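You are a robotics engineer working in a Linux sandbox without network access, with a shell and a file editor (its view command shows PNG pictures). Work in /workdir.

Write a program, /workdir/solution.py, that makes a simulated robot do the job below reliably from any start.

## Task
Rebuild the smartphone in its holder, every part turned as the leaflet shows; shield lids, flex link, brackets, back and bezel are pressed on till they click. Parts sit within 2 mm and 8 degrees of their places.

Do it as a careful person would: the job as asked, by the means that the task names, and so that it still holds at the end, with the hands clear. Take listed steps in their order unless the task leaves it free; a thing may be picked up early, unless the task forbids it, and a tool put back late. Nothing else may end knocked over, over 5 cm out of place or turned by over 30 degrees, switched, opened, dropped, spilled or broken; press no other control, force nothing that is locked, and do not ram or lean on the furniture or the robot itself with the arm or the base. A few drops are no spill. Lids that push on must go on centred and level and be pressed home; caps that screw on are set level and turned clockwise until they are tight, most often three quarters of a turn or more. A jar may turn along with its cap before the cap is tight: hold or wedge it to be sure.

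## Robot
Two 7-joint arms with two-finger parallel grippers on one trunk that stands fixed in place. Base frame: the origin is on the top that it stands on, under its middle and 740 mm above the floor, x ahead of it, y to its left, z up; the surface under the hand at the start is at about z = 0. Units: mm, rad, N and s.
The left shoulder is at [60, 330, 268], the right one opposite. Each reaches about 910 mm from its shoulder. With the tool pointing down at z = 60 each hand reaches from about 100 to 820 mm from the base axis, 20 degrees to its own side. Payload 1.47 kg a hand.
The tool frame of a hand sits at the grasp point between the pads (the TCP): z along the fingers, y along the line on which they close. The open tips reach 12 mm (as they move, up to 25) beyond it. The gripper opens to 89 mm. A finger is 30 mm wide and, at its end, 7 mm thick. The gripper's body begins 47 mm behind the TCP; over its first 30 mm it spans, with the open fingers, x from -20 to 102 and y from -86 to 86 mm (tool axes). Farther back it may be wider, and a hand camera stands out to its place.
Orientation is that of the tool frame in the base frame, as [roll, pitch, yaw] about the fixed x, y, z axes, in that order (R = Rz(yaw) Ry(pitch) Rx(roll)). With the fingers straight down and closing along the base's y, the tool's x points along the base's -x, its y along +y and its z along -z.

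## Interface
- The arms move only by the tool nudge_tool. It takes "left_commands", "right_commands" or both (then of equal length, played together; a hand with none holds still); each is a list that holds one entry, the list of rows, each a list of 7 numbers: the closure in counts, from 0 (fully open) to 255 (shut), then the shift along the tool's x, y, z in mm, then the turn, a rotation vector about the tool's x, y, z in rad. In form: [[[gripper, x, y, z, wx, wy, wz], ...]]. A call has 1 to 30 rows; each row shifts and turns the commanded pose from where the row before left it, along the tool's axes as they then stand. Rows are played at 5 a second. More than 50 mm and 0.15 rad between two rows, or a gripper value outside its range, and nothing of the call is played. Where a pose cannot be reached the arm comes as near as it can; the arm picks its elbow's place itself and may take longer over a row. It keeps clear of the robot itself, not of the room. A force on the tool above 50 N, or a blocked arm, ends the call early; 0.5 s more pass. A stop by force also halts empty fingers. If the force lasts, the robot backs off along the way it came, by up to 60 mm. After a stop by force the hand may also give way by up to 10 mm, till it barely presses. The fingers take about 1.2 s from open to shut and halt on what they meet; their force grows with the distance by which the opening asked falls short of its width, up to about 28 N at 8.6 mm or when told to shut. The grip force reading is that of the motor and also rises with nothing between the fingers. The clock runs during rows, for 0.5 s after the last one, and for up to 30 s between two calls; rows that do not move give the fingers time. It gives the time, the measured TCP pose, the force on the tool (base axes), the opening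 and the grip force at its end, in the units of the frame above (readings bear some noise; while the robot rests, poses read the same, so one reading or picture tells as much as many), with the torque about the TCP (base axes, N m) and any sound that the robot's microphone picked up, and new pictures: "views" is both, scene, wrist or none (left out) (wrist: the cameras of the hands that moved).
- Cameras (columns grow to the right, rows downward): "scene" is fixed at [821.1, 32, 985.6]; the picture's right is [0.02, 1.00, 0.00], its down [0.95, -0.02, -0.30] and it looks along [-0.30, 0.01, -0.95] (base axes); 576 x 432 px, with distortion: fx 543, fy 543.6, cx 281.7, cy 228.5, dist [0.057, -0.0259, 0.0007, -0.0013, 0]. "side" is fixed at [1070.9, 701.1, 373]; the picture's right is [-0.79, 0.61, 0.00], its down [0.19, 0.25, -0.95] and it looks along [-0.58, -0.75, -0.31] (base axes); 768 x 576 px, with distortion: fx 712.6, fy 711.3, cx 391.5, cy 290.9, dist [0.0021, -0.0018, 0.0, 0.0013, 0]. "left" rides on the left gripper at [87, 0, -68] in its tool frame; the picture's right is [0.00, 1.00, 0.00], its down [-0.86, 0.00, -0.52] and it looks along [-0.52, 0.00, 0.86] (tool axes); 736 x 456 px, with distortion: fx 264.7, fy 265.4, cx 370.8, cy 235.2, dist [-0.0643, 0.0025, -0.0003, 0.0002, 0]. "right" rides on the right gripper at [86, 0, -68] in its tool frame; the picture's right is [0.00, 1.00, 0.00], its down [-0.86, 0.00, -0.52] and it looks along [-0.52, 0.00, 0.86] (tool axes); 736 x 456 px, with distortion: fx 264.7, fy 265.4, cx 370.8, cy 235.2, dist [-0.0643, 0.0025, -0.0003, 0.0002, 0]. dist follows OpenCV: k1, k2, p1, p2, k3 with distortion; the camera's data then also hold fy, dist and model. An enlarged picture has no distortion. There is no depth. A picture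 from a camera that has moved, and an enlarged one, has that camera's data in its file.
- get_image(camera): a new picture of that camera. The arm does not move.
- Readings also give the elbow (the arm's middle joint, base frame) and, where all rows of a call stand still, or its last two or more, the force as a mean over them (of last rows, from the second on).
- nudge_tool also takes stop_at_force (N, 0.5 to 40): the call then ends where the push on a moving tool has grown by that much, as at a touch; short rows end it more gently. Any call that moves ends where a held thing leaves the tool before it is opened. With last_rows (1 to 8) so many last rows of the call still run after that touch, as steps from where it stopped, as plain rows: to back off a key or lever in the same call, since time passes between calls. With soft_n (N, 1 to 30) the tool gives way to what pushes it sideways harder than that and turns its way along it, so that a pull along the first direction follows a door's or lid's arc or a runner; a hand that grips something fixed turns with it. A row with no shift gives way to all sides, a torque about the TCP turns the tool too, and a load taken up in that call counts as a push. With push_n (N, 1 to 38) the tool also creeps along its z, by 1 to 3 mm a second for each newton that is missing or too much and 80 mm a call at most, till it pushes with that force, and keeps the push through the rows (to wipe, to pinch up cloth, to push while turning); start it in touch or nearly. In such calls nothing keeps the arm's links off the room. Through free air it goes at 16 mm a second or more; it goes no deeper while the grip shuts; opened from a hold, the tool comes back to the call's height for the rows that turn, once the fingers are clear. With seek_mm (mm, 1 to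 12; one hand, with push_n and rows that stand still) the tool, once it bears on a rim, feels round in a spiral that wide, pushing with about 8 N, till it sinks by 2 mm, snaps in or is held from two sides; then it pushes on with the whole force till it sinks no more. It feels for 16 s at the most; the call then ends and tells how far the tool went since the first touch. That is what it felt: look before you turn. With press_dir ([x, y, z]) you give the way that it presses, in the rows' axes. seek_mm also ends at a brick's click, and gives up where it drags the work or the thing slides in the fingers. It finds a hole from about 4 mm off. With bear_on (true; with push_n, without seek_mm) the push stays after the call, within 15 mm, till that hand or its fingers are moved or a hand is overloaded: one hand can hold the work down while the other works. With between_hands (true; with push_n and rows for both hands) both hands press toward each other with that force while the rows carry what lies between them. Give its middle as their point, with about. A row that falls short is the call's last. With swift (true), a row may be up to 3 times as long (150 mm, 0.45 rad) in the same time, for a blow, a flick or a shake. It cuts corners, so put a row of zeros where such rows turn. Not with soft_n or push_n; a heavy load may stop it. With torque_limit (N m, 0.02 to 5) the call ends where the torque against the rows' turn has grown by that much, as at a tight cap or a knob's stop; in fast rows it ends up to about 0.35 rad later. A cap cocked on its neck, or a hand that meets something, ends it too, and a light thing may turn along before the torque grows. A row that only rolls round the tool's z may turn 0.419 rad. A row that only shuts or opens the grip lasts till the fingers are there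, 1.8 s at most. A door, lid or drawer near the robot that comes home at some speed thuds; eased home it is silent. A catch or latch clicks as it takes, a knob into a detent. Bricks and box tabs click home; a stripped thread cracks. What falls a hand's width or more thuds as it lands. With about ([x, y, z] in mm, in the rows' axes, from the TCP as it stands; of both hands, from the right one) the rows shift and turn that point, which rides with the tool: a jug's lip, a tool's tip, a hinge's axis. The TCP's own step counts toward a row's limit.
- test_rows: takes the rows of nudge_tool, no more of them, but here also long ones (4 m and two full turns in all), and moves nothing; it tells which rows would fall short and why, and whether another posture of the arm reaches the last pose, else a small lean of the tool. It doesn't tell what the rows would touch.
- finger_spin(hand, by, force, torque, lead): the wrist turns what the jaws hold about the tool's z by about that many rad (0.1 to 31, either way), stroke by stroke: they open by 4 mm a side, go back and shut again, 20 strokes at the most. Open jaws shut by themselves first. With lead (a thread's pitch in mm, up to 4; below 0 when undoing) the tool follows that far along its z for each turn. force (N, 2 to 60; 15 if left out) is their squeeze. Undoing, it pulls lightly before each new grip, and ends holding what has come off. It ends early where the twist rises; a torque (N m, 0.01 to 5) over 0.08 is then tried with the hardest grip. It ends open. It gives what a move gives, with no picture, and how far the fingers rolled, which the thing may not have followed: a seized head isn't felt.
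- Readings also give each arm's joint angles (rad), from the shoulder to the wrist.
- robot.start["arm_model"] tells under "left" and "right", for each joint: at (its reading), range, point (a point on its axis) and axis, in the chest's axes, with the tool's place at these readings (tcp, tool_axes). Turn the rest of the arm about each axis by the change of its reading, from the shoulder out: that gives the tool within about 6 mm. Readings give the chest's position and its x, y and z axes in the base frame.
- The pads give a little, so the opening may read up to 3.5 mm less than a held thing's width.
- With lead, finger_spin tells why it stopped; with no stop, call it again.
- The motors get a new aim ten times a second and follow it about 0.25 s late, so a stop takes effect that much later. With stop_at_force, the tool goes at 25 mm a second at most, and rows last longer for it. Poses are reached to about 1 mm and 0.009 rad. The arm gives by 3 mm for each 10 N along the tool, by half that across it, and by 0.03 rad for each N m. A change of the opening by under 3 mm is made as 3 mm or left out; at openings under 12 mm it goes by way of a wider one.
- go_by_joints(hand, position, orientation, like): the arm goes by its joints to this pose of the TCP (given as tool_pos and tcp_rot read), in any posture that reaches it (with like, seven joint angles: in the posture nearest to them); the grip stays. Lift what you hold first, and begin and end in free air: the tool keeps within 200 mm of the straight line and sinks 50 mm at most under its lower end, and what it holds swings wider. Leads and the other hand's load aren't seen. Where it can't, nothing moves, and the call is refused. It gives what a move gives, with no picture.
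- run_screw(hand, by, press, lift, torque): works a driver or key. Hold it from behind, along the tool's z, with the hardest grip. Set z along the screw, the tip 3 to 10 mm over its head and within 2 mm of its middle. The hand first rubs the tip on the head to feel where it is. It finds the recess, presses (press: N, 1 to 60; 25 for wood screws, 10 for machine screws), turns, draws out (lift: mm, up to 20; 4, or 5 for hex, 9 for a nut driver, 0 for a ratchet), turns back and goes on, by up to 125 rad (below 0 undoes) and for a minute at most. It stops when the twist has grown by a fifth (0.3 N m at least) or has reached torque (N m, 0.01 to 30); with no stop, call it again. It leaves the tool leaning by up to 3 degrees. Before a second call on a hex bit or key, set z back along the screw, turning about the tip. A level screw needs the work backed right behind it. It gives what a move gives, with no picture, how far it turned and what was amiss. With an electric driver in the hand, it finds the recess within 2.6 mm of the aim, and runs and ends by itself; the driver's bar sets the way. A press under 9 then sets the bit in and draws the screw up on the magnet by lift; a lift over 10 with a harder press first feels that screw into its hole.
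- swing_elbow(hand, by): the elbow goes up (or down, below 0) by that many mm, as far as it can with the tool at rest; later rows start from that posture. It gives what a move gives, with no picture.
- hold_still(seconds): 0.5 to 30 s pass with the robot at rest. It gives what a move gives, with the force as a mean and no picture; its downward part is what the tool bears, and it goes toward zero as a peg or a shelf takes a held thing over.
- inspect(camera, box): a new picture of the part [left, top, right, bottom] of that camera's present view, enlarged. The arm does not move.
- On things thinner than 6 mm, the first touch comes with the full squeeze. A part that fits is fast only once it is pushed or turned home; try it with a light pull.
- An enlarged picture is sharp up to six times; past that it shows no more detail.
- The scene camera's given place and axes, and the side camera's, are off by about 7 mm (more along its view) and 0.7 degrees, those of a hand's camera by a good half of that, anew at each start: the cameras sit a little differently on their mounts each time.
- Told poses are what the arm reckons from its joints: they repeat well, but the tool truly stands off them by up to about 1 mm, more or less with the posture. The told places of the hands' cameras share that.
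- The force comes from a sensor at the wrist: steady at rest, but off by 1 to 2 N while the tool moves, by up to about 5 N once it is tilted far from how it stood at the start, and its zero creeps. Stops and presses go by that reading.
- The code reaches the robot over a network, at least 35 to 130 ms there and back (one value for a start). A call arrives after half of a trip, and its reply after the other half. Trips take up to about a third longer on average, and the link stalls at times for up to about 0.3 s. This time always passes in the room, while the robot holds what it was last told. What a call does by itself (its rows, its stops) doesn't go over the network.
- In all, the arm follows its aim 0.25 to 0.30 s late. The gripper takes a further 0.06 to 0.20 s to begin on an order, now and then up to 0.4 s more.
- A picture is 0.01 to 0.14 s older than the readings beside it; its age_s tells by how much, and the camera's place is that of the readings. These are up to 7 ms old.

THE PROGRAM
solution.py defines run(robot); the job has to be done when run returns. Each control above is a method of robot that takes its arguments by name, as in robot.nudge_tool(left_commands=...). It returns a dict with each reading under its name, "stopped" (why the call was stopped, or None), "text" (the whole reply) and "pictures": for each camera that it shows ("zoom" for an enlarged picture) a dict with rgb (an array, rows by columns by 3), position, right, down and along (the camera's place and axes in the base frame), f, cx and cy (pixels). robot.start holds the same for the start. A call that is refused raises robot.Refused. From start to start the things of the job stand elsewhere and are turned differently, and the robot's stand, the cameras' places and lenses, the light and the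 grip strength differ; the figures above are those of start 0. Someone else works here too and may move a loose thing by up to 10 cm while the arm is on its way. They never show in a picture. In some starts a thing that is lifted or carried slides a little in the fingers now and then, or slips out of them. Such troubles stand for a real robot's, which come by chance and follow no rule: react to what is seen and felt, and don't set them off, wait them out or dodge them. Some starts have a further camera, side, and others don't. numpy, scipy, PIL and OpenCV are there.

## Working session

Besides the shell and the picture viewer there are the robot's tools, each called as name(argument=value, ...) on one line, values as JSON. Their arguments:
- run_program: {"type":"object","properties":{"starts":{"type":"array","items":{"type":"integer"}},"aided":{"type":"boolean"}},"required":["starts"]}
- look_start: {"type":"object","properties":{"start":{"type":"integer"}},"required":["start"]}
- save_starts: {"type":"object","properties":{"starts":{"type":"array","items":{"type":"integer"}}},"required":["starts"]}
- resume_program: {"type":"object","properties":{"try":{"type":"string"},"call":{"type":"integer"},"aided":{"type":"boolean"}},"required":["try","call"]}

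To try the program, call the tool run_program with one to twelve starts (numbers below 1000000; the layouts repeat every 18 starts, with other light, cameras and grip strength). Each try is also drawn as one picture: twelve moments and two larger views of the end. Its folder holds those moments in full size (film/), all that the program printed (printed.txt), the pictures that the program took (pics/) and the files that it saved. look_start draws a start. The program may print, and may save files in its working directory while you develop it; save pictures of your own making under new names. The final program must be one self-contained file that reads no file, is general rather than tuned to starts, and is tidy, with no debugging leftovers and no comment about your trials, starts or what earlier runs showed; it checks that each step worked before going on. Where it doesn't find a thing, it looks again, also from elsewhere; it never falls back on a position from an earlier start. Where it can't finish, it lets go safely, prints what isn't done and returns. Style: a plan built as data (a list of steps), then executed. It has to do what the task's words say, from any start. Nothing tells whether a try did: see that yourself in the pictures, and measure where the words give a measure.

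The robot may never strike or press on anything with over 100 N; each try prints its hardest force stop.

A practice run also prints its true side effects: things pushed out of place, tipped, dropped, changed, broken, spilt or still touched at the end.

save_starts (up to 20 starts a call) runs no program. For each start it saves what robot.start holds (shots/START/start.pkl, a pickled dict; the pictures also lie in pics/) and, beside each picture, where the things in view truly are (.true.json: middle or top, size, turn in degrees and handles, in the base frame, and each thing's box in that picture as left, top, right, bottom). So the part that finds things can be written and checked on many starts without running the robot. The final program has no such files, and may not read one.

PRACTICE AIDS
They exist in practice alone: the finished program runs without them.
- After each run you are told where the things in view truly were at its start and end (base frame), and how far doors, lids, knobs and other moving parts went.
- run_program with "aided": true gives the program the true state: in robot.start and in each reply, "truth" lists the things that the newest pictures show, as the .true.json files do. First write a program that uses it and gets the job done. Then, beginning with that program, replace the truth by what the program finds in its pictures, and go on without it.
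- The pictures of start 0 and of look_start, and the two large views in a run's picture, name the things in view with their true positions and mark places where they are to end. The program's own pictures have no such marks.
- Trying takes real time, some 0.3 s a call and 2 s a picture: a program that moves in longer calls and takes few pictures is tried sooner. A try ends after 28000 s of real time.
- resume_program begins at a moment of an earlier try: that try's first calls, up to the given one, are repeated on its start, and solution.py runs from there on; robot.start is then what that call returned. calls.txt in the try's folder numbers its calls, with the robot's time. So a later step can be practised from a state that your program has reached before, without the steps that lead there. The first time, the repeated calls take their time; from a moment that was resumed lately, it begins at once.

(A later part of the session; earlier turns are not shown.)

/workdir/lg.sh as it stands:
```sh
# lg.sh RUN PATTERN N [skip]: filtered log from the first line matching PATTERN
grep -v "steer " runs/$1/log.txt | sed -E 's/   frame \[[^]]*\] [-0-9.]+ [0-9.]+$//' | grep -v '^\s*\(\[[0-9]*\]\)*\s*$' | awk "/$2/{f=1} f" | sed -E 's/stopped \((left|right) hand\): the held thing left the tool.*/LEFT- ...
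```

run_program(starts=[0,4,6,13,15,17,16,3,5,7,10,14], aided=true)

```text
start 0: the program ran to its end; ended at 7100 s after 3277 calls; force stops 0; side effects: none; picture: runs/039_start0/film.png
truly, at the start (base frame, mm): clamped phone frame middle [576.0, 9.0, 18.0], turned 94.0 degrees; main camera middle [452.0, 124.0, 7.0], turned -127.0 degrees; wide camera middle [397.0, 40.0, 7.0], turned 41.0 degrees; front camera middle [495.0, -181.0, 7.0], turned -97.0 degrees; earpiece middle [403.0, 88.0, 7.0], turned 114.0 degrees; ringer module middle [663.0, 93.0, 7.0], turned -157.0 degrees; headphone jack middle [626.0, 398.0, 7.0], turned -155.0 degrees; vibration unit middle [598.0, 278.0, 7.0], turned 146.0 degrees; antenna module middle [422.0, -35.0, 7.0], turned -162.0 degrees; fingerprint sensor middle [584.0, -274.0, 7.0], turned -153.0 degrees; green main board middle [530.0, -120.0, 15.0], turned 90.0 degrees; blue charging board middle [546.0, 190.0, 16.0], turned 90.0 degrees; smartphone battery middle [565.0, -220.0, 16.0], turned 90.0 degrees; large shield lid middle [610.0, -80.0, 15.0], turned 90.0 degrees; small shield lid middle [610.0, -140.0, 15.0], turned 90.0 degrees; main flex link middle [480.0, 260.0, 14.0], turned 90.0 degrees
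truly, at the end (base frame, mm): clamped phone frame middle [576.0, 9.0, 18.0], turned 94.0 degrees; main camera middle [452.0, 124.0, 7.0], turned -127.0 degrees; wide camera middle [397.0, 40.0, 7.0], turned 41.0 degrees; front camera middle [504.0, -111.0, 9.0], turned -128.0 degrees; earpiece middle [516.0, 25.0, 31.0], turned -86.0 degrees; ringer module middle [663.0, 93.0, 7.0], turned -157.0 degrees; headphone jack middle [626.0, 398.0, 7.0], turned -155.0 degrees; vibration unit middle [598.0, 278.0, 7.0], turned 146.0 degrees; antenna module middle [422.0, -35.0, 7.0], turned -162.0 degrees; fingerprint sensor middle [584.0, -274.0, 7.0], turned -153.0 degrees; green main board middle [531.0, -119.0, 15.0], turned 90.0 degrees; blue charging board middle [546.0, 190.0, 16.0], turned 90.0 degrees; smartphone battery middle [565.0, -220.0, 16.0], turned 90.0 degrees; large shield lid middle [610.0, -80.0, 15.0], turned 90.0 degrees; small shield lid middle [610.0, -140.0, 15.0], turned 90.0 degrees; main flex link middle [480.0, 260.0, 14.0], turned 90.0 degrees
Could not fit the front camera: the fingers met something.
Not done: fit the front camera; fit the wide camera; fit the main camera; check the parts in the frame; fit the charging board; fit the headphone jack; fit the ringer; fit the vibration unit; fit the antenna; fit the fingerprint sensor; fit the main board; fit the battery; fit the small shield lid; fit the large shield lid; fit the flex link; fit the black bracket; fit the silver bracket; fit the back; fit the bezel
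real | 11981 | cpu | 3441 | 17 | setbacks | front ca:front camera | front ca:dropped for practice | front ca: fingers met something | front ca: fingers met something | front ca: fingers met something | front ca: fingers met something

start 4: the program ran to its end; ended at 6212 s after 3174 calls; force stops 4, the hardest at 50 N; side effects: none; picture: runs/039_start4/film.png
truly, at the start (base frame, mm): clamped phone frame middle [485.0, 100.0, 18.0], turned 90.0 degrees; main camera middle [487.0, -104.0, 7.0], turned -167.0 degrees; wide camera middle [374.0, 10.0, 7.0], turned 92.0 degrees; front camera middle [381.0, -205.0, 7.0], turned -3.0 degrees; earpiece middle [436.0, -99.0, 7.0], turned -120.0 degrees; ringer module middle [604.0, 50.0, 7.0], turned -77.0 degrees; headphone jack middle [572.0, 521.0, 7.0], turned -146.0 degrees; vibration unit middle [577.0, 344.0, 7.0], turned -30.0 degrees; antenna module middle [620.0, -100.0, 7.0], turned 158.0 degrees; fingerprint sensor middle [436.0, -203.0, 7.0], turned 90.0 degrees; green main board middle [530.0, -70.0, 15.0], turned 90.0 degrees; blue charging board middle [546.0, 240.0, 16.0], turned 90.0 degrees; smartphone battery middle [565.0, -170.0, 16.0], turned 90.0 degrees; large shield lid middle [610.0, -30.0, 15.0], turned 90.0 degrees; small shield lid middle [610.0, -90.0, 15.0], turned 90.0 degrees; main flex link middle [480.0, 310.0, 14.0], turned 90.0 degrees
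truly, at the end (base frame, mm): clamped phone frame middle [486.0, 99.0, 18.0], turned 90.0 degrees; main camera middle [427.0, 79.0, 31.0], turned 0.0 degrees; wide camera middle [427.0, 94.0, 31.0], turned 180.0 degrees; front camera middle [427.0, 107.0, 31.0], turned 90.0 degrees; earpiece middle [427.0, 119.0, 31.0], turned -90.0 degrees; ringer module middle [543.0, 78.0, 31.0], turned -90.0 degrees; headphone jack middle [544.0, 117.0, 31.0], turned -90.0 degrees; vibration unit middle [521.0, 121.0, 31.0], turned -90.0 degrees; antenna module middle [519.0, 84.0, 31.0], turned 40.0 degrees; fingerprint sensor middle [436.0, -203.0, 7.0], turned 90.0 degrees; green main board middle [530.0, -70.0, 15.0], turned 90.0 degrees; blue charging board middle [544.0, 98.0, 31.0], turned 90.0 degrees; smartphone battery middle [565.0, -170.0, 16.0], turned 90.0 degrees; large shield lid middle [610.0, -30.0, 15.0], turned 90.0 degrees; small shield lid middle [610.0, -90.0, 15.0], turned 90.0 degrees; main flex link middle [480.0, 310.0, 14.0], turned 90.0 degrees
Could not fit the antenna: the fingers met something.
Not done: fit the antenna; fit the fingerprint sensor; check the parts in the frame; fit the main board; fit the battery; fit the small shield lid; fit the large shield lid; fit the flex link; fit the black bracket; fit the silver bracket; fit the back; fit the bezel
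real | 10590 | cpu | 2735 | 29 | setbacks | charging:charging board | charging:dropped for practice | charging: fingers met something | charging: fingers met something | charging: fingers met something | charging: fingers met something

start 6: the program ran to its end; ended at 1516 s after 1174 calls; force stops 0; side effects: none; picture: runs/039_start6/film.png
truly, at the start (base frame, mm): clamped phone frame middle [490.0, -12.0, 18.0], turned 68.0 degrees; main camera middle [520.0, 98.0, 7.0], turned 126.0 degrees; wide camera middle [657.0, -156.0, 7.0], turned 38.0 degrees; front camera middle [406.0, -322.0, 7.0], turned 5.0 degrees; earpiece middle [482.0, -160.0, 7.0], turned 142.0 degrees; ringer module middle [562.0, -181.0, 7.0], turned 11.0 degrees; headphone jack middle [654.0, 366.0, 7.0], turned -23.0 degrees; vibration unit middle [348.0, 306.0, 7.0], turned -138.0 degrees; antenna module middle [625.0, -40.0, 7.0], turned 0.0 degrees; fingerprint sensor middle [544.0, -230.0, 7.0], turned -88.0 degrees; green main board middle [530.0, -170.0, 15.0], turned 90.0 degrees; blue charging board middle [546.0, 140.0, 16.0], turned 90.0 degrees; smartphone battery middle [565.0, -270.0, 16.0], turned 90.0 degrees; large shield lid middle [610.0, -130.0, 15.0], turned 90.0 degrees; small shield lid middle [610.0, -190.0, 15.0], turned 90.0 degrees; main flex link middle [480.0, 210.0, 14.0], turned 90.0 degrees
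truly, at the end (base frame, mm): clamped phone frame middle [490.0, -12.0, 18.0], turned 68.0 degrees; main camera middle [428.0, -9.0, 31.0], turned -22.0 degrees; wide camera middle [433.0, 6.0, 31.0], turned 68.0 degrees; front camera middle [439.0, 17.0, 31.0], turned 68.0 degrees; earpiece middle [443.0, 29.0, 31.0], turned 68.0 degrees; ringer module middle [536.0, -52.0, 31.0], turned -112.0 degrees; headphone jack middle [550.0, -16.0, 31.0], turned -112.0 degrees; vibration unit middle [531.0, -4.0, 31.0], turned -112.0 degrees; antenna module middle [512.0, 3.0, 31.0], turned 68.0 degrees; fingerprint sensor middle [493.0, 11.0, 31.0], turned -22.0 degrees; green main board middle [458.0, 1.0, 30.0], turned 68.0 degrees; blue charging board middle [544.0, -34.0, 31.0], turned 68.0 degrees; smartphone battery middle [502.0, -23.0, 31.0], turned 68.0 degrees; large shield lid middle [449.0, -10.0, 33.0], turned -112.0 degrees; small shield lid middle [459.0, 15.0, 33.0], turned -112.0 degrees; main flex link middle [504.0, -18.0, 33.0], turned 68.0 degrees
The phone is rebuilt.
real | 2787 | cpu | 215 | 3 | setbacks | wide cam:wide camera | wide cam:dropped for practice | black br:the fingers lost it

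start 13: the program ran to its end; ended at 5199 s after 2673 calls; force stops 0; side effects: none; picture: runs/039_start13/film.png
truly, at the start (base frame, mm): clamped phone frame middle [485.0, 0.0, 18.0], turned 90.0 degrees; main camera middle [669.0, -69.0, 7.0], turned 79.0 degrees; wide camera middle [407.0, -88.0, 7.0], turned -14.0 degrees; front camera middle [546.0, -225.0, 7.0], turned 119.0 degrees; earpiece middle [344.0, -259.0, 7.0], turned -45.0 degrees; ringer module middle [653.0, 4.0, 7.0], turned 118.0 degrees; headphone jack middle [613.0, 102.0, 7.0], turned 128.0 degrees; vibration unit middle [576.0, 298.0, 7.0], turned 25.0 degrees; antenna module middle [329.0, -316.0, 3.0], turned 173.0 degrees; fingerprint sensor middle [603.0, -224.0, 7.0], turned -64.0 degrees; green main board middle [530.0, -170.0, 15.0], turned 90.0 degrees; blue charging board middle [546.0, 140.0, 16.0], turned 90.0 degrees; smartphone battery middle [565.0, -270.0, 16.0], turned 90.0 degrees; large shield lid middle [610.0, -130.0, 15.0], turned 90.0 degrees; small shield lid middle [610.0, -190.0, 15.0], turned 90.0 degrees; main flex link middle [480.0, 210.0, 14.0], turned 90.0 degrees
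truly, at the end (base frame, mm): clamped phone frame middle [485.0, 0.0, 18.0], turned 90.0 degrees; main camera middle [669.0, -69.0, 7.0], turned 79.0 degrees; wide camera middle [410.0, -63.0, 7.0], turned 30.0 degrees; front camera middle [426.0, 8.0, 31.0], turned 90.0 degrees; earpiece middle [426.0, 20.0, 31.0], turned 90.0 degrees; ringer module middle [653.0, 4.0, 7.0], turned 118.0 degrees; headphone jack middle [613.0, 102.0, 7.0], turned 128.0 degrees; vibration unit middle [576.0, 298.0, 7.0], turned 25.0 degrees; antenna module middle [329.0, -316.0, 3.0], turned 173.0 degrees; fingerprint sensor middle [603.0, -224.0, 7.0], turned -64.0 degrees; green main board middle [530.0, -170.0, 15.0], turned 90.0 degrees; blue charging board middle [546.0, 140.0, 16.0], turned 90.0 degrees; smartphone battery middle [565.0, -270.0, 16.0], turned 90.0 degrees; large shield lid middle [610.0, -130.0, 15.0], turned 90.0 degrees; small shield lid middle [610.0, -190.0, 15.0], turned 90.0 degrees; main flex link middle [480.0, 210.0, 14.0], turned 90.0 degrees
Could not fit the wide camera: the fingers met something.
Not done: fit the wide camera; fit the main camera; check the parts in the frame; fit the charging board; fit the headphone jack; fit the ringer; fit the vibration unit; fit the antenna; fit the fingerprint sensor; fit the main board; fit the battery; fit the small shield lid; fit the large shield lid; fit the flex link; fit the black bracket; fit the silver bracket; fit the back; fit the bezel
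real | 9623 | cpu | 2612 | 28 | setbacks | earpiece:earpiece | earpiece:dropped for practice | earpiece:the fingers lost it | wide cam:wide camera | wide cam:dropped for practice | wide cam: fingers met something

start 15: the program ran to its end; ended at 15484 s after 9955 calls; force stops 2, the hardest at 60 N; side effects: none; picture: runs/039_start15/film.png
truly, at the start (base frame, mm): clamped phone frame middle [485.0, 100.0, 18.0], turned 90.0 degrees; main camera middle [421.0, -7.0, 7.0], turned -31.0 degrees; wide camera middle [602.0, 117.0, 7.0], turned 107.0 degrees; front camera middle [437.0, -121.0, 7.0], turned -32.0 degrees; earpiece middle [366.0, 85.0, 7.0], turned -83.0 degrees; ringer module middle [508.0, 292.0, 7.0], turned -98.0 degrees; headphone jack middle [660.0, 85.0, 7.0], turned -122.0 degrees; vibration unit middle [496.0, 356.0, 7.0], turned 75.0 degrees; antenna module middle [354.0, -80.0, 7.0], turned 27.0 degrees; fingerprint sensor middle [584.0, -120.0, 7.0], turned -121.0 degrees; green main board middle [530.0, -70.0, 15.0], turned 90.0 degrees; blue charging board middle [546.0, 240.0, 16.0], turned 90.0 degrees; smartphone battery middle [565.0, -170.0, 16.0], turned 90.0 degrees; large shield lid middle [610.0, -30.0, 15.0], turned 90.0 degrees; small shield lid middle [610.0, -90.0, 15.0], turned 90.0 degrees; main flex link middle [480.0, 310.0, 14.0], turned 90.0 degrees
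truly, at the end (base frame, mm): clamped phone frame middle [485.0, 100.0, 18.0], turned 90.0 degrees; main camera middle [426.0, 80.0, 31.0], turned 0.0 degrees; wide camera middle [426.0, 96.0, 31.0], turned 0.0 degrees; front camera middle [426.0, 108.0, 31.0], turned -91.0 degrees; earpiece middle [426.0, 120.0, 31.0], turned 90.0 degrees; ringer module middle [542.0, 80.0, 31.0], turned -90.0 degrees; headphone jack middle [542.0, 119.0, 31.0], turned 90.0 degrees; vibration unit middle [520.0, 123.0, 31.0], turned 90.0 degrees; antenna module middle [499.0, 123.0, 31.0], turned 90.0 degrees; fingerprint sensor middle [479.0, 123.0, 31.0], turned -90.0 degrees; green main board middle [451.0, 100.0, 30.0], turned 90.0 degrees; blue charging board middle [542.0, 100.0, 31.0], turned 90.0 degrees; smartphone battery middle [500.0, 94.0, 31.0], turned 90.0 degrees; large shield lid middle [446.0, 87.0, 33.0], turned 90.0 degrees; small shield lid middle [446.0, 114.0, 33.0], turned 90.0 degrees; main flex link middle [500.0, 100.0, 33.0], turned 91.0 degrees
Could not fit the silver bracket: it is no longer there.
Not done: fit the silver bracket; check the parts in the frame; fit the back; fit the bezel
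real | 18863 | cpu | 3729 | 30 | setbacks | earpiece:earpiece | earpiece:dropped for practice | main cam:main camera | main cam:dropped for practice | vibratio:vibration unit | vibratio:dropped for practice

start 17: the program ran to its end; ended at 2328 s after 1622 calls; force stops 0; side effects: none; picture: runs/039_start17/film.png
truly, at the start (base frame, mm): clamped phone frame middle [522.0, 80.0, 18.0], turned -96.0 degrees; main camera middle [350.0, 195.0, 7.0], turned 180.0 degrees; wide camera middle [350.0, 100.0, 7.0], turned -178.0 degrees; front camera middle [504.0, -183.0, 7.0], turned -104.0 degrees; earpiece middle [648.0, 146.0, 7.0], turned -19.0 degrees; ringer module middle [657.0, 494.0, 7.0], turned 139.0 degrees; headphone jack middle [512.0, 248.0, 7.0], turned 12.0 degrees; vibration unit middle [375.0, 308.0, 7.0], turned -70.0 degrees; antenna module middle [472.0, 179.0, 7.0], turned 104.0 degrees; fingerprint sensor middle [405.0, -197.0, 7.0], turned -36.0 degrees; green main board middle [530.0, -70.0, 15.0], turned 90.0 degrees; blue charging board middle [546.0, 240.0, 16.0], turned 90.0 degrees; smartphone battery middle [565.0, -170.0, 16.0], turned 90.0 degrees; large shield lid middle [610.0, -30.0, 15.0], turned 90.0 degrees; small shield lid middle [610.0, -90.0, 15.0], turned 90.0 degrees; main flex link middle [480.0, 310.0, 14.0], turned 90.0 degrees
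truly, at the end (base frame, mm): clamped phone frame middle [522.0, 80.0, 18.0], turned -96.0 degrees; main camera middle [583.0, 93.0, 31.0], turned -96.0 degrees; wide camera middle [582.0, 78.0, 31.0], turned -96.0 degrees; front camera middle [580.0, 66.0, 31.0], turned -95.0 degrees; earpiece middle [579.0, 53.0, 31.0], turned 85.0 degrees; ringer module middle [468.0, 106.0, 31.0], turned 85.0 degrees; headphone jack middle [463.0, 66.0, 31.0], turned 84.0 degrees; vibration unit middle [485.0, 60.0, 31.0], turned -96.0 degrees; antenna module middle [506.0, 59.0, 31.0], turned 84.0 degrees; fingerprint sensor middle [526.0, 56.0, 31.0], turned -5.0 degrees; green main board middle [556.0, 76.0, 30.0], turned -96.0 degrees; blue charging board middle [465.0, 86.0, 31.0], turned -96.0 degrees; smartphone battery middle [508.0, 87.0, 31.0], turned -96.0 degrees; large shield lid middle [562.0, 88.0, 33.0], turned 84.0 degrees; small shield lid middle [560.0, 61.0, 33.0], turned 84.0 degrees; main flex link middle [508.0, 81.0, 33.0], turned 83.0 degrees
The phone is rebuilt.
real | 3940 | cpu | 449 | 22 | setbacks | earpiece:earpiece | earpiece:dropped for practice | earpiece:it is no longer there | charging:charging board | charging:dropped for practice | vibratio:vibration unit

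start 16: the program ran to its end; ended at 1213 s after 759 calls; force stops 0; side effects: none; picture: runs/039_start16/film.png
truly, at the start (base frame, mm): clamped phone frame middle [485.0, 150.0, 18.0], turned 90.0 degrees; main camera middle [359.0, 50.0, 7.0], turned 89.0 degrees; wide camera middle [644.0, 86.0, 7.0], turned 101.0 degrees; front camera middle [488.0, -149.0, 7.0], turned 76.0 degrees; earpiece middle [630.0, -32.0, 7.0], turned -165.0 degrees; ringer module middle [603.0, 236.0, 7.0], turned 125.0 degrees; headphone jack middle [664.0, 314.0, 7.0], turned 16.0 degrees; vibration unit middle [439.0, 369.0, 9.0], turned 108.0 degrees; antenna module middle [373.0, 15.0, 7.0], turned 142.0 degrees; fingerprint sensor middle [383.0, -128.0, 7.0], turned 106.0 degrees; green main board middle [530.0, -20.0, 15.0], turned 90.0 degrees; blue charging board middle [546.0, 290.0, 16.0], turned 90.0 degrees; smartphone battery middle [565.0, -120.0, 16.0], turned 90.0 degrees; large shield lid middle [610.0, 20.0, 15.0], turned 90.0 degrees; small shield lid middle [610.0, -40.0, 15.0], turned 90.0 degrees; main flex link middle [480.0, 360.0, 14.0], turned 90.0 degrees
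truly, at the end (base frame, mm): clamped phone frame middle [485.0, 150.0, 18.0], turned 90.0 degrees; main camera middle [426.0, 130.0, 31.0], turned 0.0 degrees; wide camera middle [426.0, 145.0, 31.0], turned -90.0 degrees; front camera middle [426.0, 158.0, 31.0], turned 90.0 degrees; earpiece middle [426.0, 170.0, 31.0], turned -91.0 degrees; ringer module middle [603.0, 236.0, 7.0], turned 125.0 degrees; headphone jack middle [664.0, 314.0, 7.0], turned 16.0 degrees; vibration unit middle [439.0, 369.0, 9.0], turned 108.0 degrees; antenna module middle [373.0, 15.0, 7.0], turned 143.0 degrees; fingerprint sensor middle [383.0, -128.0, 7.0], turned 106.0 degrees; green main board middle [530.0, -20.0, 15.0], turned 90.0 degrees; blue charging board middle [467.0, 225.0, 7.0], turned 91.0 degrees; smartphone battery middle [565.0, -120.0, 16.0], turned 90.0 degrees; large shield lid middle [610.0, 20.0, 15.0], turned 90.0 degrees; small shield lid middle [610.0, -40.0, 15.0], turned 90.0 degrees; main flex link middle [480.0, 360.0, 14.0], turned 90.0 degrees
Could not fit the charging board: the fingers met something.
Not done: fit the charging board; fit the headphone jack; fit the ringer; check the parts in the frame; fit the vibration unit; fit the antenna; fit the fingerprint sensor; fit the main board; fit the battery; fit the small shield lid; fit the large shield lid; fit the flex link; fit the black bracket; fit the silver bracket; fit the back; fit the bezel
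real | 2429 | cpu | 367 | 19 | setbacks | charging:charging board | charging:dropped for practice | charging: fingers met something | charging: fingers met something | charging: fingers met something | charging: fingers met something

start 3: the program ran to its end; ended at 1949 s after 1423 calls; force stops 0; side effects: none; picture: runs/039_start3/film.png
truly, at the start (base frame, mm): clamped phone frame middle [475.0, 33.0, 18.0], turned -84.0 degrees; main camera middle [325.0, -99.0, 7.0], turned -163.0 degrees; wide camera middle [590.0, -181.0, 7.0], turned 41.0 degrees; front camera middle [373.0, -304.0, 7.0], turned -81.0 degrees; earpiece middle [553.0, -153.0, 7.0], turned 109.0 degrees; ringer module middle [307.0, -45.0, 7.0], turned 154.0 degrees; headphone jack middle [605.0, -90.0, 7.0], turned -129.0 degrees; vibration unit middle [569.0, 223.0, 7.0], turned 163.0 degrees; antenna module middle [630.0, -243.0, 5.0], turned 103.0 degrees; fingerprint sensor middle [380.0, -224.0, 7.0], turned -102.0 degrees; green main board middle [483.0, -157.0, 15.0], turned 90.0 degrees; blue charging board middle [497.0, 153.0, 16.0], turned 90.0 degrees; smartphone battery middle [519.0, -257.0, 16.0], turned 90.0 degrees; large shield lid middle [563.0, -117.0, 15.0], turned 90.0 degrees; small shield lid middle [563.0, -177.0, 15.0], turned 90.0 degrees; main flex link middle [432.0, 223.0, 14.0], turned 90.0 degrees
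truly, at the end (base frame, mm): clamped phone frame middle [475.0, 33.0, 18.0], turned -84.0 degrees; main camera middle [532.0, 59.0, 31.0], turned -83.0 degrees; wide camera middle [533.0, 44.0, 31.0], turned -175.0 degrees; front camera middle [534.0, 31.0, 31.0], turned -84.0 degrees; earpiece middle [536.0, 19.0, 31.0], turned 96.0 degrees; ringer module middle [416.0, 47.0, 31.0], turned 96.0 degrees; headphone jack middle [420.0, 8.0, 31.0], turned -84.0 degrees; vibration unit middle [443.0, 7.0, 31.0], turned 96.0 degrees; antenna module middle [463.0, 9.0, 31.0], turned 96.0 degrees; fingerprint sensor middle [484.0, 11.0, 31.0], turned 96.0 degrees; green main board middle [509.0, 37.0, 30.0], turned -84.0 degrees; blue charging board middle [418.0, 27.0, 31.0], turned -84.0 degrees; smartphone battery middle [460.0, 37.0, 31.0], turned -84.0 degrees; large shield lid middle [512.0, 50.0, 33.0], turned 96.0 degrees; small shield lid middle [515.0, 23.0, 33.0], turned 96.0 degrees; main flex link middle [460.0, 32.0, 33.0], turned -85.0 degrees
The phone is rebuilt.
real | 3505 | cpu | 348 | 14 | setbacks | headphon:headphone jack | headphon:dropped for practice | ringer:ringer | ringer:dropped for practice | antenna:it is no longer there | antenna: fingers met something

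start 5: the program ran to its end; ended at 6391 s after 3128 calls; force stops 0; side effects: none; picture: runs/039_start5/film.png
truly, at the start (base frame, mm): clamped phone frame middle [533.0, 82.0, 18.0], turned -96.0 degrees; main camera middle [349.0, 126.0, 7.0], turned 3.0 degrees; wide camera middle [688.0, 15.0, 3.0], turned 85.0 degrees; front camera middle [592.0, -220.0, 7.0], turned -4.0 degrees; earpiece middle [371.0, 240.0, 7.0], turned -140.0 degrees; ringer module middle [366.0, 282.0, 7.0], turned 156.0 degrees; headphone jack middle [580.0, 469.0, 7.0], turned -141.0 degrees; vibration unit middle [634.0, 395.0, 7.0], turned -80.0 degrees; antenna module middle [532.0, -108.0, 7.0], turned -66.0 degrees; fingerprint sensor middle [633.0, -152.0, 7.0], turned 115.0 degrees; green main board middle [530.0, -70.0, 15.0], turned 90.0 degrees; blue charging board middle [546.0, 240.0, 16.0], turned 90.0 degrees; smartphone battery middle [565.0, -170.0, 16.0], turned 90.0 degrees; large shield lid middle [610.0, -30.0, 15.0], turned 90.0 degrees; small shield lid middle [610.0, -90.0, 15.0], turned 90.0 degrees; main flex link middle [480.0, 310.0, 14.0], turned 90.0 degrees
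truly, at the end (base frame, mm): clamped phone frame middle [533.0, 82.0, 18.0], turned -96.0 degrees; main camera middle [349.0, 126.0, 7.0], turned 3.0 degrees; wide camera middle [688.0, 15.0, 3.0], turned 85.0 degrees; front camera middle [584.0, 16.0, 9.0], turned 73.0 degrees; earpiece middle [590.0, 55.0, 31.0], turned 85.0 degrees; ringer module middle [366.0, 282.0, 7.0], turned 156.0 degrees; headphone jack middle [580.0, 469.0, 7.0], turned -141.0 degrees; vibration unit middle [634.0, 395.0, 7.0], turned -80.0 degrees; antenna module middle [532.0, -108.0, 7.0], turned -66.0 degrees; fingerprint sensor middle [633.0, -152.0, 7.0], turned 115.0 degrees; green main board middle [530.0, -70.0, 15.0], turned 90.0 degrees; blue charging board middle [546.0, 240.0, 16.0], turned 90.0 degrees; smartphone battery middle [565.0, -170.0, 16.0], turned 90.0 degrees; large shield lid middle [610.0, -30.0, 15.0], turned 90.0 degrees; small shield lid middle [610.0, -90.0, 15.0], turned 90.0 degrees; main flex link middle [480.0, 310.0, 14.0], turned 90.0 degrees
Could not fit the front camera: the fingers met something.
Not done: fit the front camera; fit the wide camera; fit the main camera; check the parts in the frame; fit the charging board; fit the headphone jack; fit the ringer; fit the vibration unit; fit the antenna; fit the fingerprint sensor; fit the main board; fit the battery; fit the small shield lid; fit the large shield lid; fit the flex link; fit the black bracket; fit the silver bracket; fit the back; fit the bezel
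real | 10821 | cpu | 2829 | 15 | setbacks | front ca:front camera | front ca:dropped for practice | front ca: fingers met something | front ca: fingers met something | front ca: fingers met something | front ca: fingers met something

start 7: the program ran to its end; ended at 6076 s after 2450 calls; force stops 0; side effects: none; picture: runs/039_start7/film.png
truly, at the start (base frame, mm): clamped phone frame middle [485.0, 100.0, 18.0], turned 90.0 degrees; main camera middle [622.0, -47.0, 7.0], turned -103.0 degrees; wide camera middle [360.0, 144.0, 7.0], turned -90.0 degrees; front camera middle [636.0, -119.0, 7.0], turned 37.0 degrees; earpiece middle [619.0, 70.0, 7.0], turned 36.0 degrees; ringer module middle [385.0, 13.0, 7.0], turned -20.0 degrees; headphone jack middle [688.0, 182.0, 3.0], turned 167.0 degrees; vibration unit middle [358.0, 357.0, 7.0], turned 177.0 degrees; antenna module middle [467.0, -4.0, 7.0], turned 104.0 degrees; fingerprint sensor middle [408.0, -133.0, 7.0], turned -37.0 degrees; green main board middle [530.0, -70.0, 15.0], turned 90.0 degrees; blue charging board middle [546.0, 240.0, 16.0], turned 90.0 degrees; smartphone battery middle [565.0, -170.0, 16.0], turned 90.0 degrees; large shield lid middle [610.0, -30.0, 15.0], turned 90.0 degrees; small shield lid middle [610.0, -90.0, 15.0], turned 90.0 degrees; main flex link middle [480.0, 310.0, 14.0], turned 90.0 degrees
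truly, at the end (base frame, mm): clamped phone frame middle [485.0, 100.0, 18.0], turned 90.0 degrees; main camera middle [426.0, 80.0, 31.0], turned -180.0 degrees; wide camera middle [426.0, 95.0, 31.0], turned -91.0 degrees; front camera middle [426.0, 108.0, 31.0], turned 90.0 degrees; earpiece middle [426.0, 120.0, 31.0], turned 91.0 degrees; ringer module middle [385.0, 13.0, 7.0], turned -20.0 degrees; headphone jack middle [688.0, 182.0, 3.0], turned 167.0 degrees; vibration unit middle [358.0, 357.0, 7.0], turned 177.0 degrees; antenna module middle [467.0, -4.0, 7.0], turned 104.0 degrees; fingerprint sensor middle [408.0, -133.0, 7.0], turned -37.0 degrees; green main board middle [530.0, -70.0, 15.0], turned 90.0 degrees; blue charging board middle [518.0, 171.0, 7.0], turned 88.0 degrees; smartphone battery middle [565.0, -170.0, 16.0], turned 90.0 degrees; large shield lid middle [610.0, -30.0, 15.0], turned 89.0 degrees; small shield lid middle [610.0, -90.0, 15.0], turned 90.0 degrees; main flex link middle [480.0, 310.0, 14.0], turned 90.0 degrees
Could not fit the charging board: the fingers met something.
Not done: fit the charging board; fit the headphone jack; fit the ringer; check the parts in the frame; fit the vibration unit; fit the antenna; fit the fingerprint sensor; fit the main board; fit the battery; fit the small shield lid; fit the large shield lid; fit the flex link; fit the black bracket; fit the silver bracket; fit the back; fit the bezel
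real | 11627 | cpu | 3823 | 21 | setbacks | charging:charging board | charging:dropped for practice | charging: fingers met something | charging: fingers met something | charging: fingers met something | charging: fingers met something

start 10: the program ran to its end; ended at 2007 s after 1478 calls; force stops 0; side effects: none; picture: runs/039_start10/film.png
truly, at the start (base frame, mm): clamped phone frame middle [494.0, 21.0, 18.0], turned -102.0 degrees; main camera middle [653.0, -275.0, 7.0], turned -164.0 degrees; wide camera middle [443.0, -116.0, 7.0], turned -147.0 degrees; front camera middle [621.0, -251.0, 7.0], turned 160.0 degrees; earpiece middle [640.0, -112.0, 7.0], turned 136.0 degrees; ringer module middle [630.0, 18.0, 7.0], turned 137.0 degrees; headphone jack middle [371.0, 82.0, 7.0], turned -159.0 degrees; vibration unit middle [640.0, 260.0, 7.0], turned -41.0 degrees; antenna module middle [440.0, -154.0, 7.0], turned 167.0 degrees; fingerprint sensor middle [515.0, -307.0, 7.0], turned 149.0 degrees; green main board middle [530.0, -170.0, 15.0], turned 90.0 degrees; blue charging board middle [546.0, 140.0, 16.0], turned 90.0 degrees; smartphone battery middle [565.0, -270.0, 16.0], turned 90.0 degrees; large shield lid middle [610.0, -130.0, 15.0], turned 90.0 degrees; small shield lid middle [610.0, -190.0, 15.0], turned 90.0 degrees; main flex link middle [480.0, 210.0, 14.0], turned 90.0 degrees
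truly, at the end (base frame, mm): clamped phone frame middle [494.0, 20.0, 18.0], turned -102.0 degrees; main camera middle [556.0, 27.0, 31.0], turned -102.0 degrees; wide camera middle [553.0, 12.0, 31.0], turned -102.0 degrees; front camera middle [550.0, 0.0, 31.0], turned -102.0 degrees; earpiece middle [548.0, -13.0, 31.0], turned -102.0 degrees; ringer module middle [443.0, 51.0, 31.0], turned 78.0 degrees; headphone jack middle [435.0, 13.0, 31.0], turned -102.0 degrees; vibration unit middle [456.0, 5.0, 31.0], turned 78.0 degrees; antenna module middle [475.0, 1.0, 31.0], turned -102.0 degrees; fingerprint sensor middle [495.0, -4.0, 31.0], turned 168.0 degrees; green main board middle [527.0, 13.0, 30.0], turned -102.0 degrees; blue charging board middle [438.0, 32.0, 31.0], turned -102.0 degrees; smartphone battery middle [481.0, 29.0, 31.0], turned -102.0 degrees; large shield lid middle [535.0, 25.0, 33.0], turned -102.0 degrees; small shield lid middle [529.0, -2.0, 33.0], turned 79.0 degrees; main flex link middle [480.0, 23.0, 33.0], turned 77.0 degrees
The phone is rebuilt.
real | 3688 | cpu | 415 | 15 | setbacks | earpiece:earpiece | earpiece:dropped for practice | main cam:main camera | main cam:dropped for practice | ringer:it is no longer there | ringer:ringer

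start 14: the program ran to its end; ended at 1775 s after 1359 calls; force stops 0; side effects: none; picture: runs/039_start14/film.png
truly, at the start (base frame, mm): clamped phone frame middle [485.0, 50.0, 18.0], turned 90.0 degrees; main camera middle [615.0, 153.0, 7.0], turned -120.0 degrees; wide camera middle [366.0, -117.0, 7.0], turned -113.0 degrees; front camera middle [439.0, -290.0, 7.0], turned 159.0 degrees; earpiece middle [355.0, 235.0, 7.0], turned 171.0 degrees; ringer module middle [683.0, 85.0, 3.0], turned -54.0 degrees; headphone jack middle [336.0, 350.0, 5.0], turned -53.0 degrees; vibration unit middle [562.0, 394.0, 7.0], turned -152.0 degrees; antenna module middle [353.0, -178.0, 7.0], turned -13.0 degrees; fingerprint sensor middle [419.0, -242.0, 7.0], turned -170.0 degrees; green main board middle [530.0, -120.0, 15.0], turned 90.0 degrees; blue charging board middle [546.0, 190.0, 16.0], turned 90.0 degrees; smartphone battery middle [565.0, -220.0, 16.0], turned 90.0 degrees; large shield lid middle [610.0, -80.0, 15.0], turned 90.0 degrees; small shield lid middle [610.0, -140.0, 15.0], turned 90.0 degrees; main flex link middle [480.0, 260.0, 14.0], turned 90.0 degrees
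truly, at the end (base frame, mm): clamped phone frame middle [485.0, 50.0, 18.0], turned 90.0 degrees; main camera middle [426.0, 30.0, 31.0], turned -90.0 degrees; wide camera middle [426.0, 45.0, 31.0], turned 178.0 degrees; front camera middle [426.0, 58.0, 31.0], turned -90.0 degrees; earpiece middle [426.0, 70.0, 31.0], turned 91.0 degrees; ringer module middle [542.0, 30.0, 31.0], turned -90.0 degrees; headphone jack middle [542.0, 68.0, 31.0], turned 90.0 degrees; vibration unit middle [520.0, 73.0, 31.0], turned -90.0 degrees; antenna module middle [500.0, 73.0, 31.0], turned 90.0 degrees; fingerprint sensor middle [479.0, 72.0, 31.0], turned -90.0 degrees; green main board middle [451.0, 50.0, 30.0], turned 90.0 degrees; blue charging board middle [542.0, 49.0, 31.0], turned 90.0 degrees; smartphone battery middle [500.0, 44.0, 31.0], turned 90.0 degrees; large shield lid middle [446.0, 37.0, 33.0], turned 90.0 degrees; small shield lid middle [446.0, 64.0, 33.0], turned 90.0 degrees; main flex link middle [500.0, 50.0, 33.0], turned 88.0 degrees
The phone is rebuilt.
real | 3294 | cpu | 314 | 9 | setbacks | earpiece:earpiece | earpiece:dropped for practice | charging:charging board | charging:dropped for practice | ringer: fingers met something | black br:black bracket
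```

```bash
cd /workdir; sh lg.sh 039_start0 "DROP" 70
```

```text
[53]DROP front camera 0.44 [-95.4 77.35 19.72]
SETBACK dropped for practice
== front camera 330.3
[54] truth [504.0, -111.0, 9.0] tilt 90 yaw -128.0
comb [504.46 -91.5 4.44] [(([ 503., -111., 7.]), 89, 0.93, 0.0), (([ 504., -111., 7.]), 90, 0.92, 0.0), (([ 504., -110., 7.]), 90, 0.91, 0.0), (([ 504., -110., 7.]), 90, 0.89, 0.0)]
[55][56][57] close front camera [ 503.13 -111.48 7.46] [('front cam', ([ 503.74, -110.84, 9.72]), 90, (0.83), 0.0)]
 choose right costs [13.67, 33.3] 0.45 w 8 tool [ 0.25 23.64 13.13] [ 69.1 -69.8 68.7] seat False lift 0.0 0.0 tips True
[58][59] refit [ 0.8 -0.54 0. ] 0.94
 touch True 12.99 [-0.5 0. 2.4]
 above wanted 9.15
SETBACK the fingers met something
== front camera 376.3
[60][61][62] close front camera [ 503.74 -110.84 9.72] [('front cam', ([ 503.98, -110.97, 9.06]), 89, (0.78), (0.05))]
 choose right costs [18.91, 40.08] 0.44 w 8 tool [ 0.18 23.57 13.31] [ 69.5 -70. 68.6] seat False lift 0.0 0.0 tips True
[63][64] refit [-0.34 -0.04 0. ] 0.93
 touch True 13.76 [-0.8 0. 2.3]
 above wanted 9.9
SETBACK the fingers met something
== front camera 401.8
[65][66][67] close front camera [ 503.98 -110.97 9.06] [('front cam', ([ 503.91, -111.34, 9.09]), 91, (0.74), (0.1))]
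 choose right costs [22.92, 41.33] 0.47 w 8 tool [ 0.39 23.81 12.64] [ 67.9 -69.1 69. ] seat False lift 0.0 0.0 tips True
[68][69] refit [-0.08 0.43 -0. ] 0.94
 touch True 13.76 [-0.8 -0.3 2.3]
 above wanted 9.89
SETBACK the fingers met something
== front camera 427.1
[70][71][72] close front camera [ 503.91 -111.34 9.09] [('front cam', ([ 503.97, -111.14, 9.39]), 90, (0.83), (0.15000000000000002))]
 choose right costs [26.21, 41.32] 0.43 w 8 tool [ 0.07 23.8 12.8 ] [ 68.8 -69. 69.4] seat False lift 0.0 0.0 tips True
[73][74] refit [ 0.1 -0.04 -0. ] 0.93
 touch True 13.29 [ 1.1 -0.1 1.7]
 above wanted 9.43
SETBACK the fingers met something
== front camera 449.4
[75][76][77] close front camera [ 503.97 -111.14 9.39] [('front cam', ([ 504.03, -111.04, 9.53]), 90, (0.76), (0.2))]
 choose right costs [30.19, 43.3] 0.49 w 8 tool [-0.56 23.67 12.91] [ 70.1 -68.5 70.4] seat False lift 0.0 0.0 tips True
[78][79] refit [-0.1 -0.29 -0. ] 0.92
 touch True 13.21 [-0.4 -0.1 2. ]
 above wanted 9.37
SETBACK the fingers met something
== front camera 473.9
[80][81][82] close front camera [ 504.03 -111.04 9.53] [('front cam', ([ 503.69, -111.4 , 9.74]), 90, (0.66), (0.25))]
[83]comb [ 504.03 -111.04 4.44] [(([ 503., -111., 7.]), 88, 0.94, (0.25)), (([ 503., -111., 7.]), 92, 0.94, (0.25)), (([ 503., -112., 7.]), 91, 0.71, (0.25)), (([ 503., -112., 7.]), 89, 0.67
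[84][85][86] close front camera [ 503.26 -111.07 7.47] [('front cam', ([ 503.72, -111.13, 9.21]), 91, (0.72), (0.25))]
[87]comb [ 504.03 -111.04 4.44] [(([ 504., -111., 8.]), 91, 0.94, (0.25)), (([ 504., -111., 8.]), 89, 0.94, (0.25)), (([ 503., -112., 8.]), 87, 0.65, (0.25)), (([ 503., -112., 8.]), 94, 0.65
[88][89][90] close front camera [ 503.74 -111.45 7.58] [('front cam', ([ 503.81, -111.04, 9.67]), 90, (0.81), (0.25))]
 choose right costs [33.82, 43.41] 0.46 w 8 tool [ 0.34 23.7 12.94] [ 68.6 -69.6 68.7] seat False lift 0.0 0.0 tips True
[91][92] refit [ 0.47 -0.13 0. ] 0.94
 touch True 12.84 [-0.7 0.3 1.9]
 above wanted 9.01
SETBACK the fingers met something
== front camera 565.1
[93][94][95] close front camera [ 503.81 -111.04 9.67] [('front cam', ([ 504.05, -110.98, 9.3 ]), 89, (0.82), (0.30000000000000004))]
 choose right costs [38.5, 47.29] 0.46 w 8 tool [ 0.37 23.52 13.34] [ 69.2 -70.3 68.2] seat False lift 0.0 0.0 tips True
[96][97] refit [ 0.14 -0.17 0. ] 0.94
 touch True 13.44 [-0.6 0.6 1.8]
 above wanted 9.59
SETBACK the fingers met something
== front camera 588.0
[98][99][100] close front camera [ 504.05 -110.98 9.3 ] [('front cam', ([ 503.7 , -111.27, 9.04]), 91, (0.83), (0.35000000000000003))]
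[101]comb [ 504.05 -110.98 4.44] [(([ 503., -111., 7.]), 88, 0.94, (0.35000000000000003)), (([ 503., -111., 7.]), 92, 0.94, (0.35000000000000003)), (([ 503., -112., 8.]), 88, 0.68, (0.350000
[102][103][104] close front camera [ 503.3 -111.08 7.47] [('front cam', ([ 503.95, -111.17, 9.26]), 90, (0.8), (0.35000000000000003))]
[105]comb [ 504.05 -110.98 4.44] [(([ 504., -112., 7.]), 91, 0.94, (0.35000000000000003)), (([ 504., -112., 7.]), 89, 0.94, (0.35000000000000003)), (([ 504., -113., 7.]), 86, 0.71, (0.350000
[106][107][108] close front camera [ 504.08 -111.87 7.45] [('front cam', ([ 503.89, -111.21, 9.32]), 90, (0.85), (0.35000000000000003))]
[109]survey -110.97586073842315 69 [('antenna', ([422., -36.]), 0.97), ('small shi', ([ 610., -140.]), 0.92), ('large shi', ([610., -80.]), 0.89), ('main boar', ([ 530., -120.]), 0.85), ('ba
[115][116][117] close front camera [ 503.58 -111.54 7.39] [('front cam', ([ 503.87, -111.18, 9.18]), 90, (0.84), (0.35000000000000003))]
[118][119][120] close front camera [ 393.9 -210.67 7.78] [('front cam', ([ 393.79, -210.39, 7.42]), 0, (0.23), (0.0))]
[121][122][123] close front camera [454.69 -93.07 6.39] [('front cam', ([453.66, -92.12, 9.98]), 0, (0.1), (0.0))]
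[124]comb [575.52 8.68 4.44] [(([516., 27., 35.]), 91, 0.67, (0.0)), (([510., 26., 21.]), 93, 0.66, (0.0)), (([516., 26., 35.]), 95, 0.65, (0.0)), (([510., 27., 20.]), 89, 0.64, (0.0)), (([5
[125][126][127] close front camera [516.25 26.7 35.22] [('front cam', ([516.25, 13.23, 31.81]), 177, (0.26), (0.0)), ('back', ([562.1 , 10.09, 47.51]), 17, (-0.05), (0.0))]
[128][129][130] close front camera [512.11 12.48 20.04] [('back', ([487.9 , -3.9 , 30.55]), 90, (-0.05), (0.0))]
```

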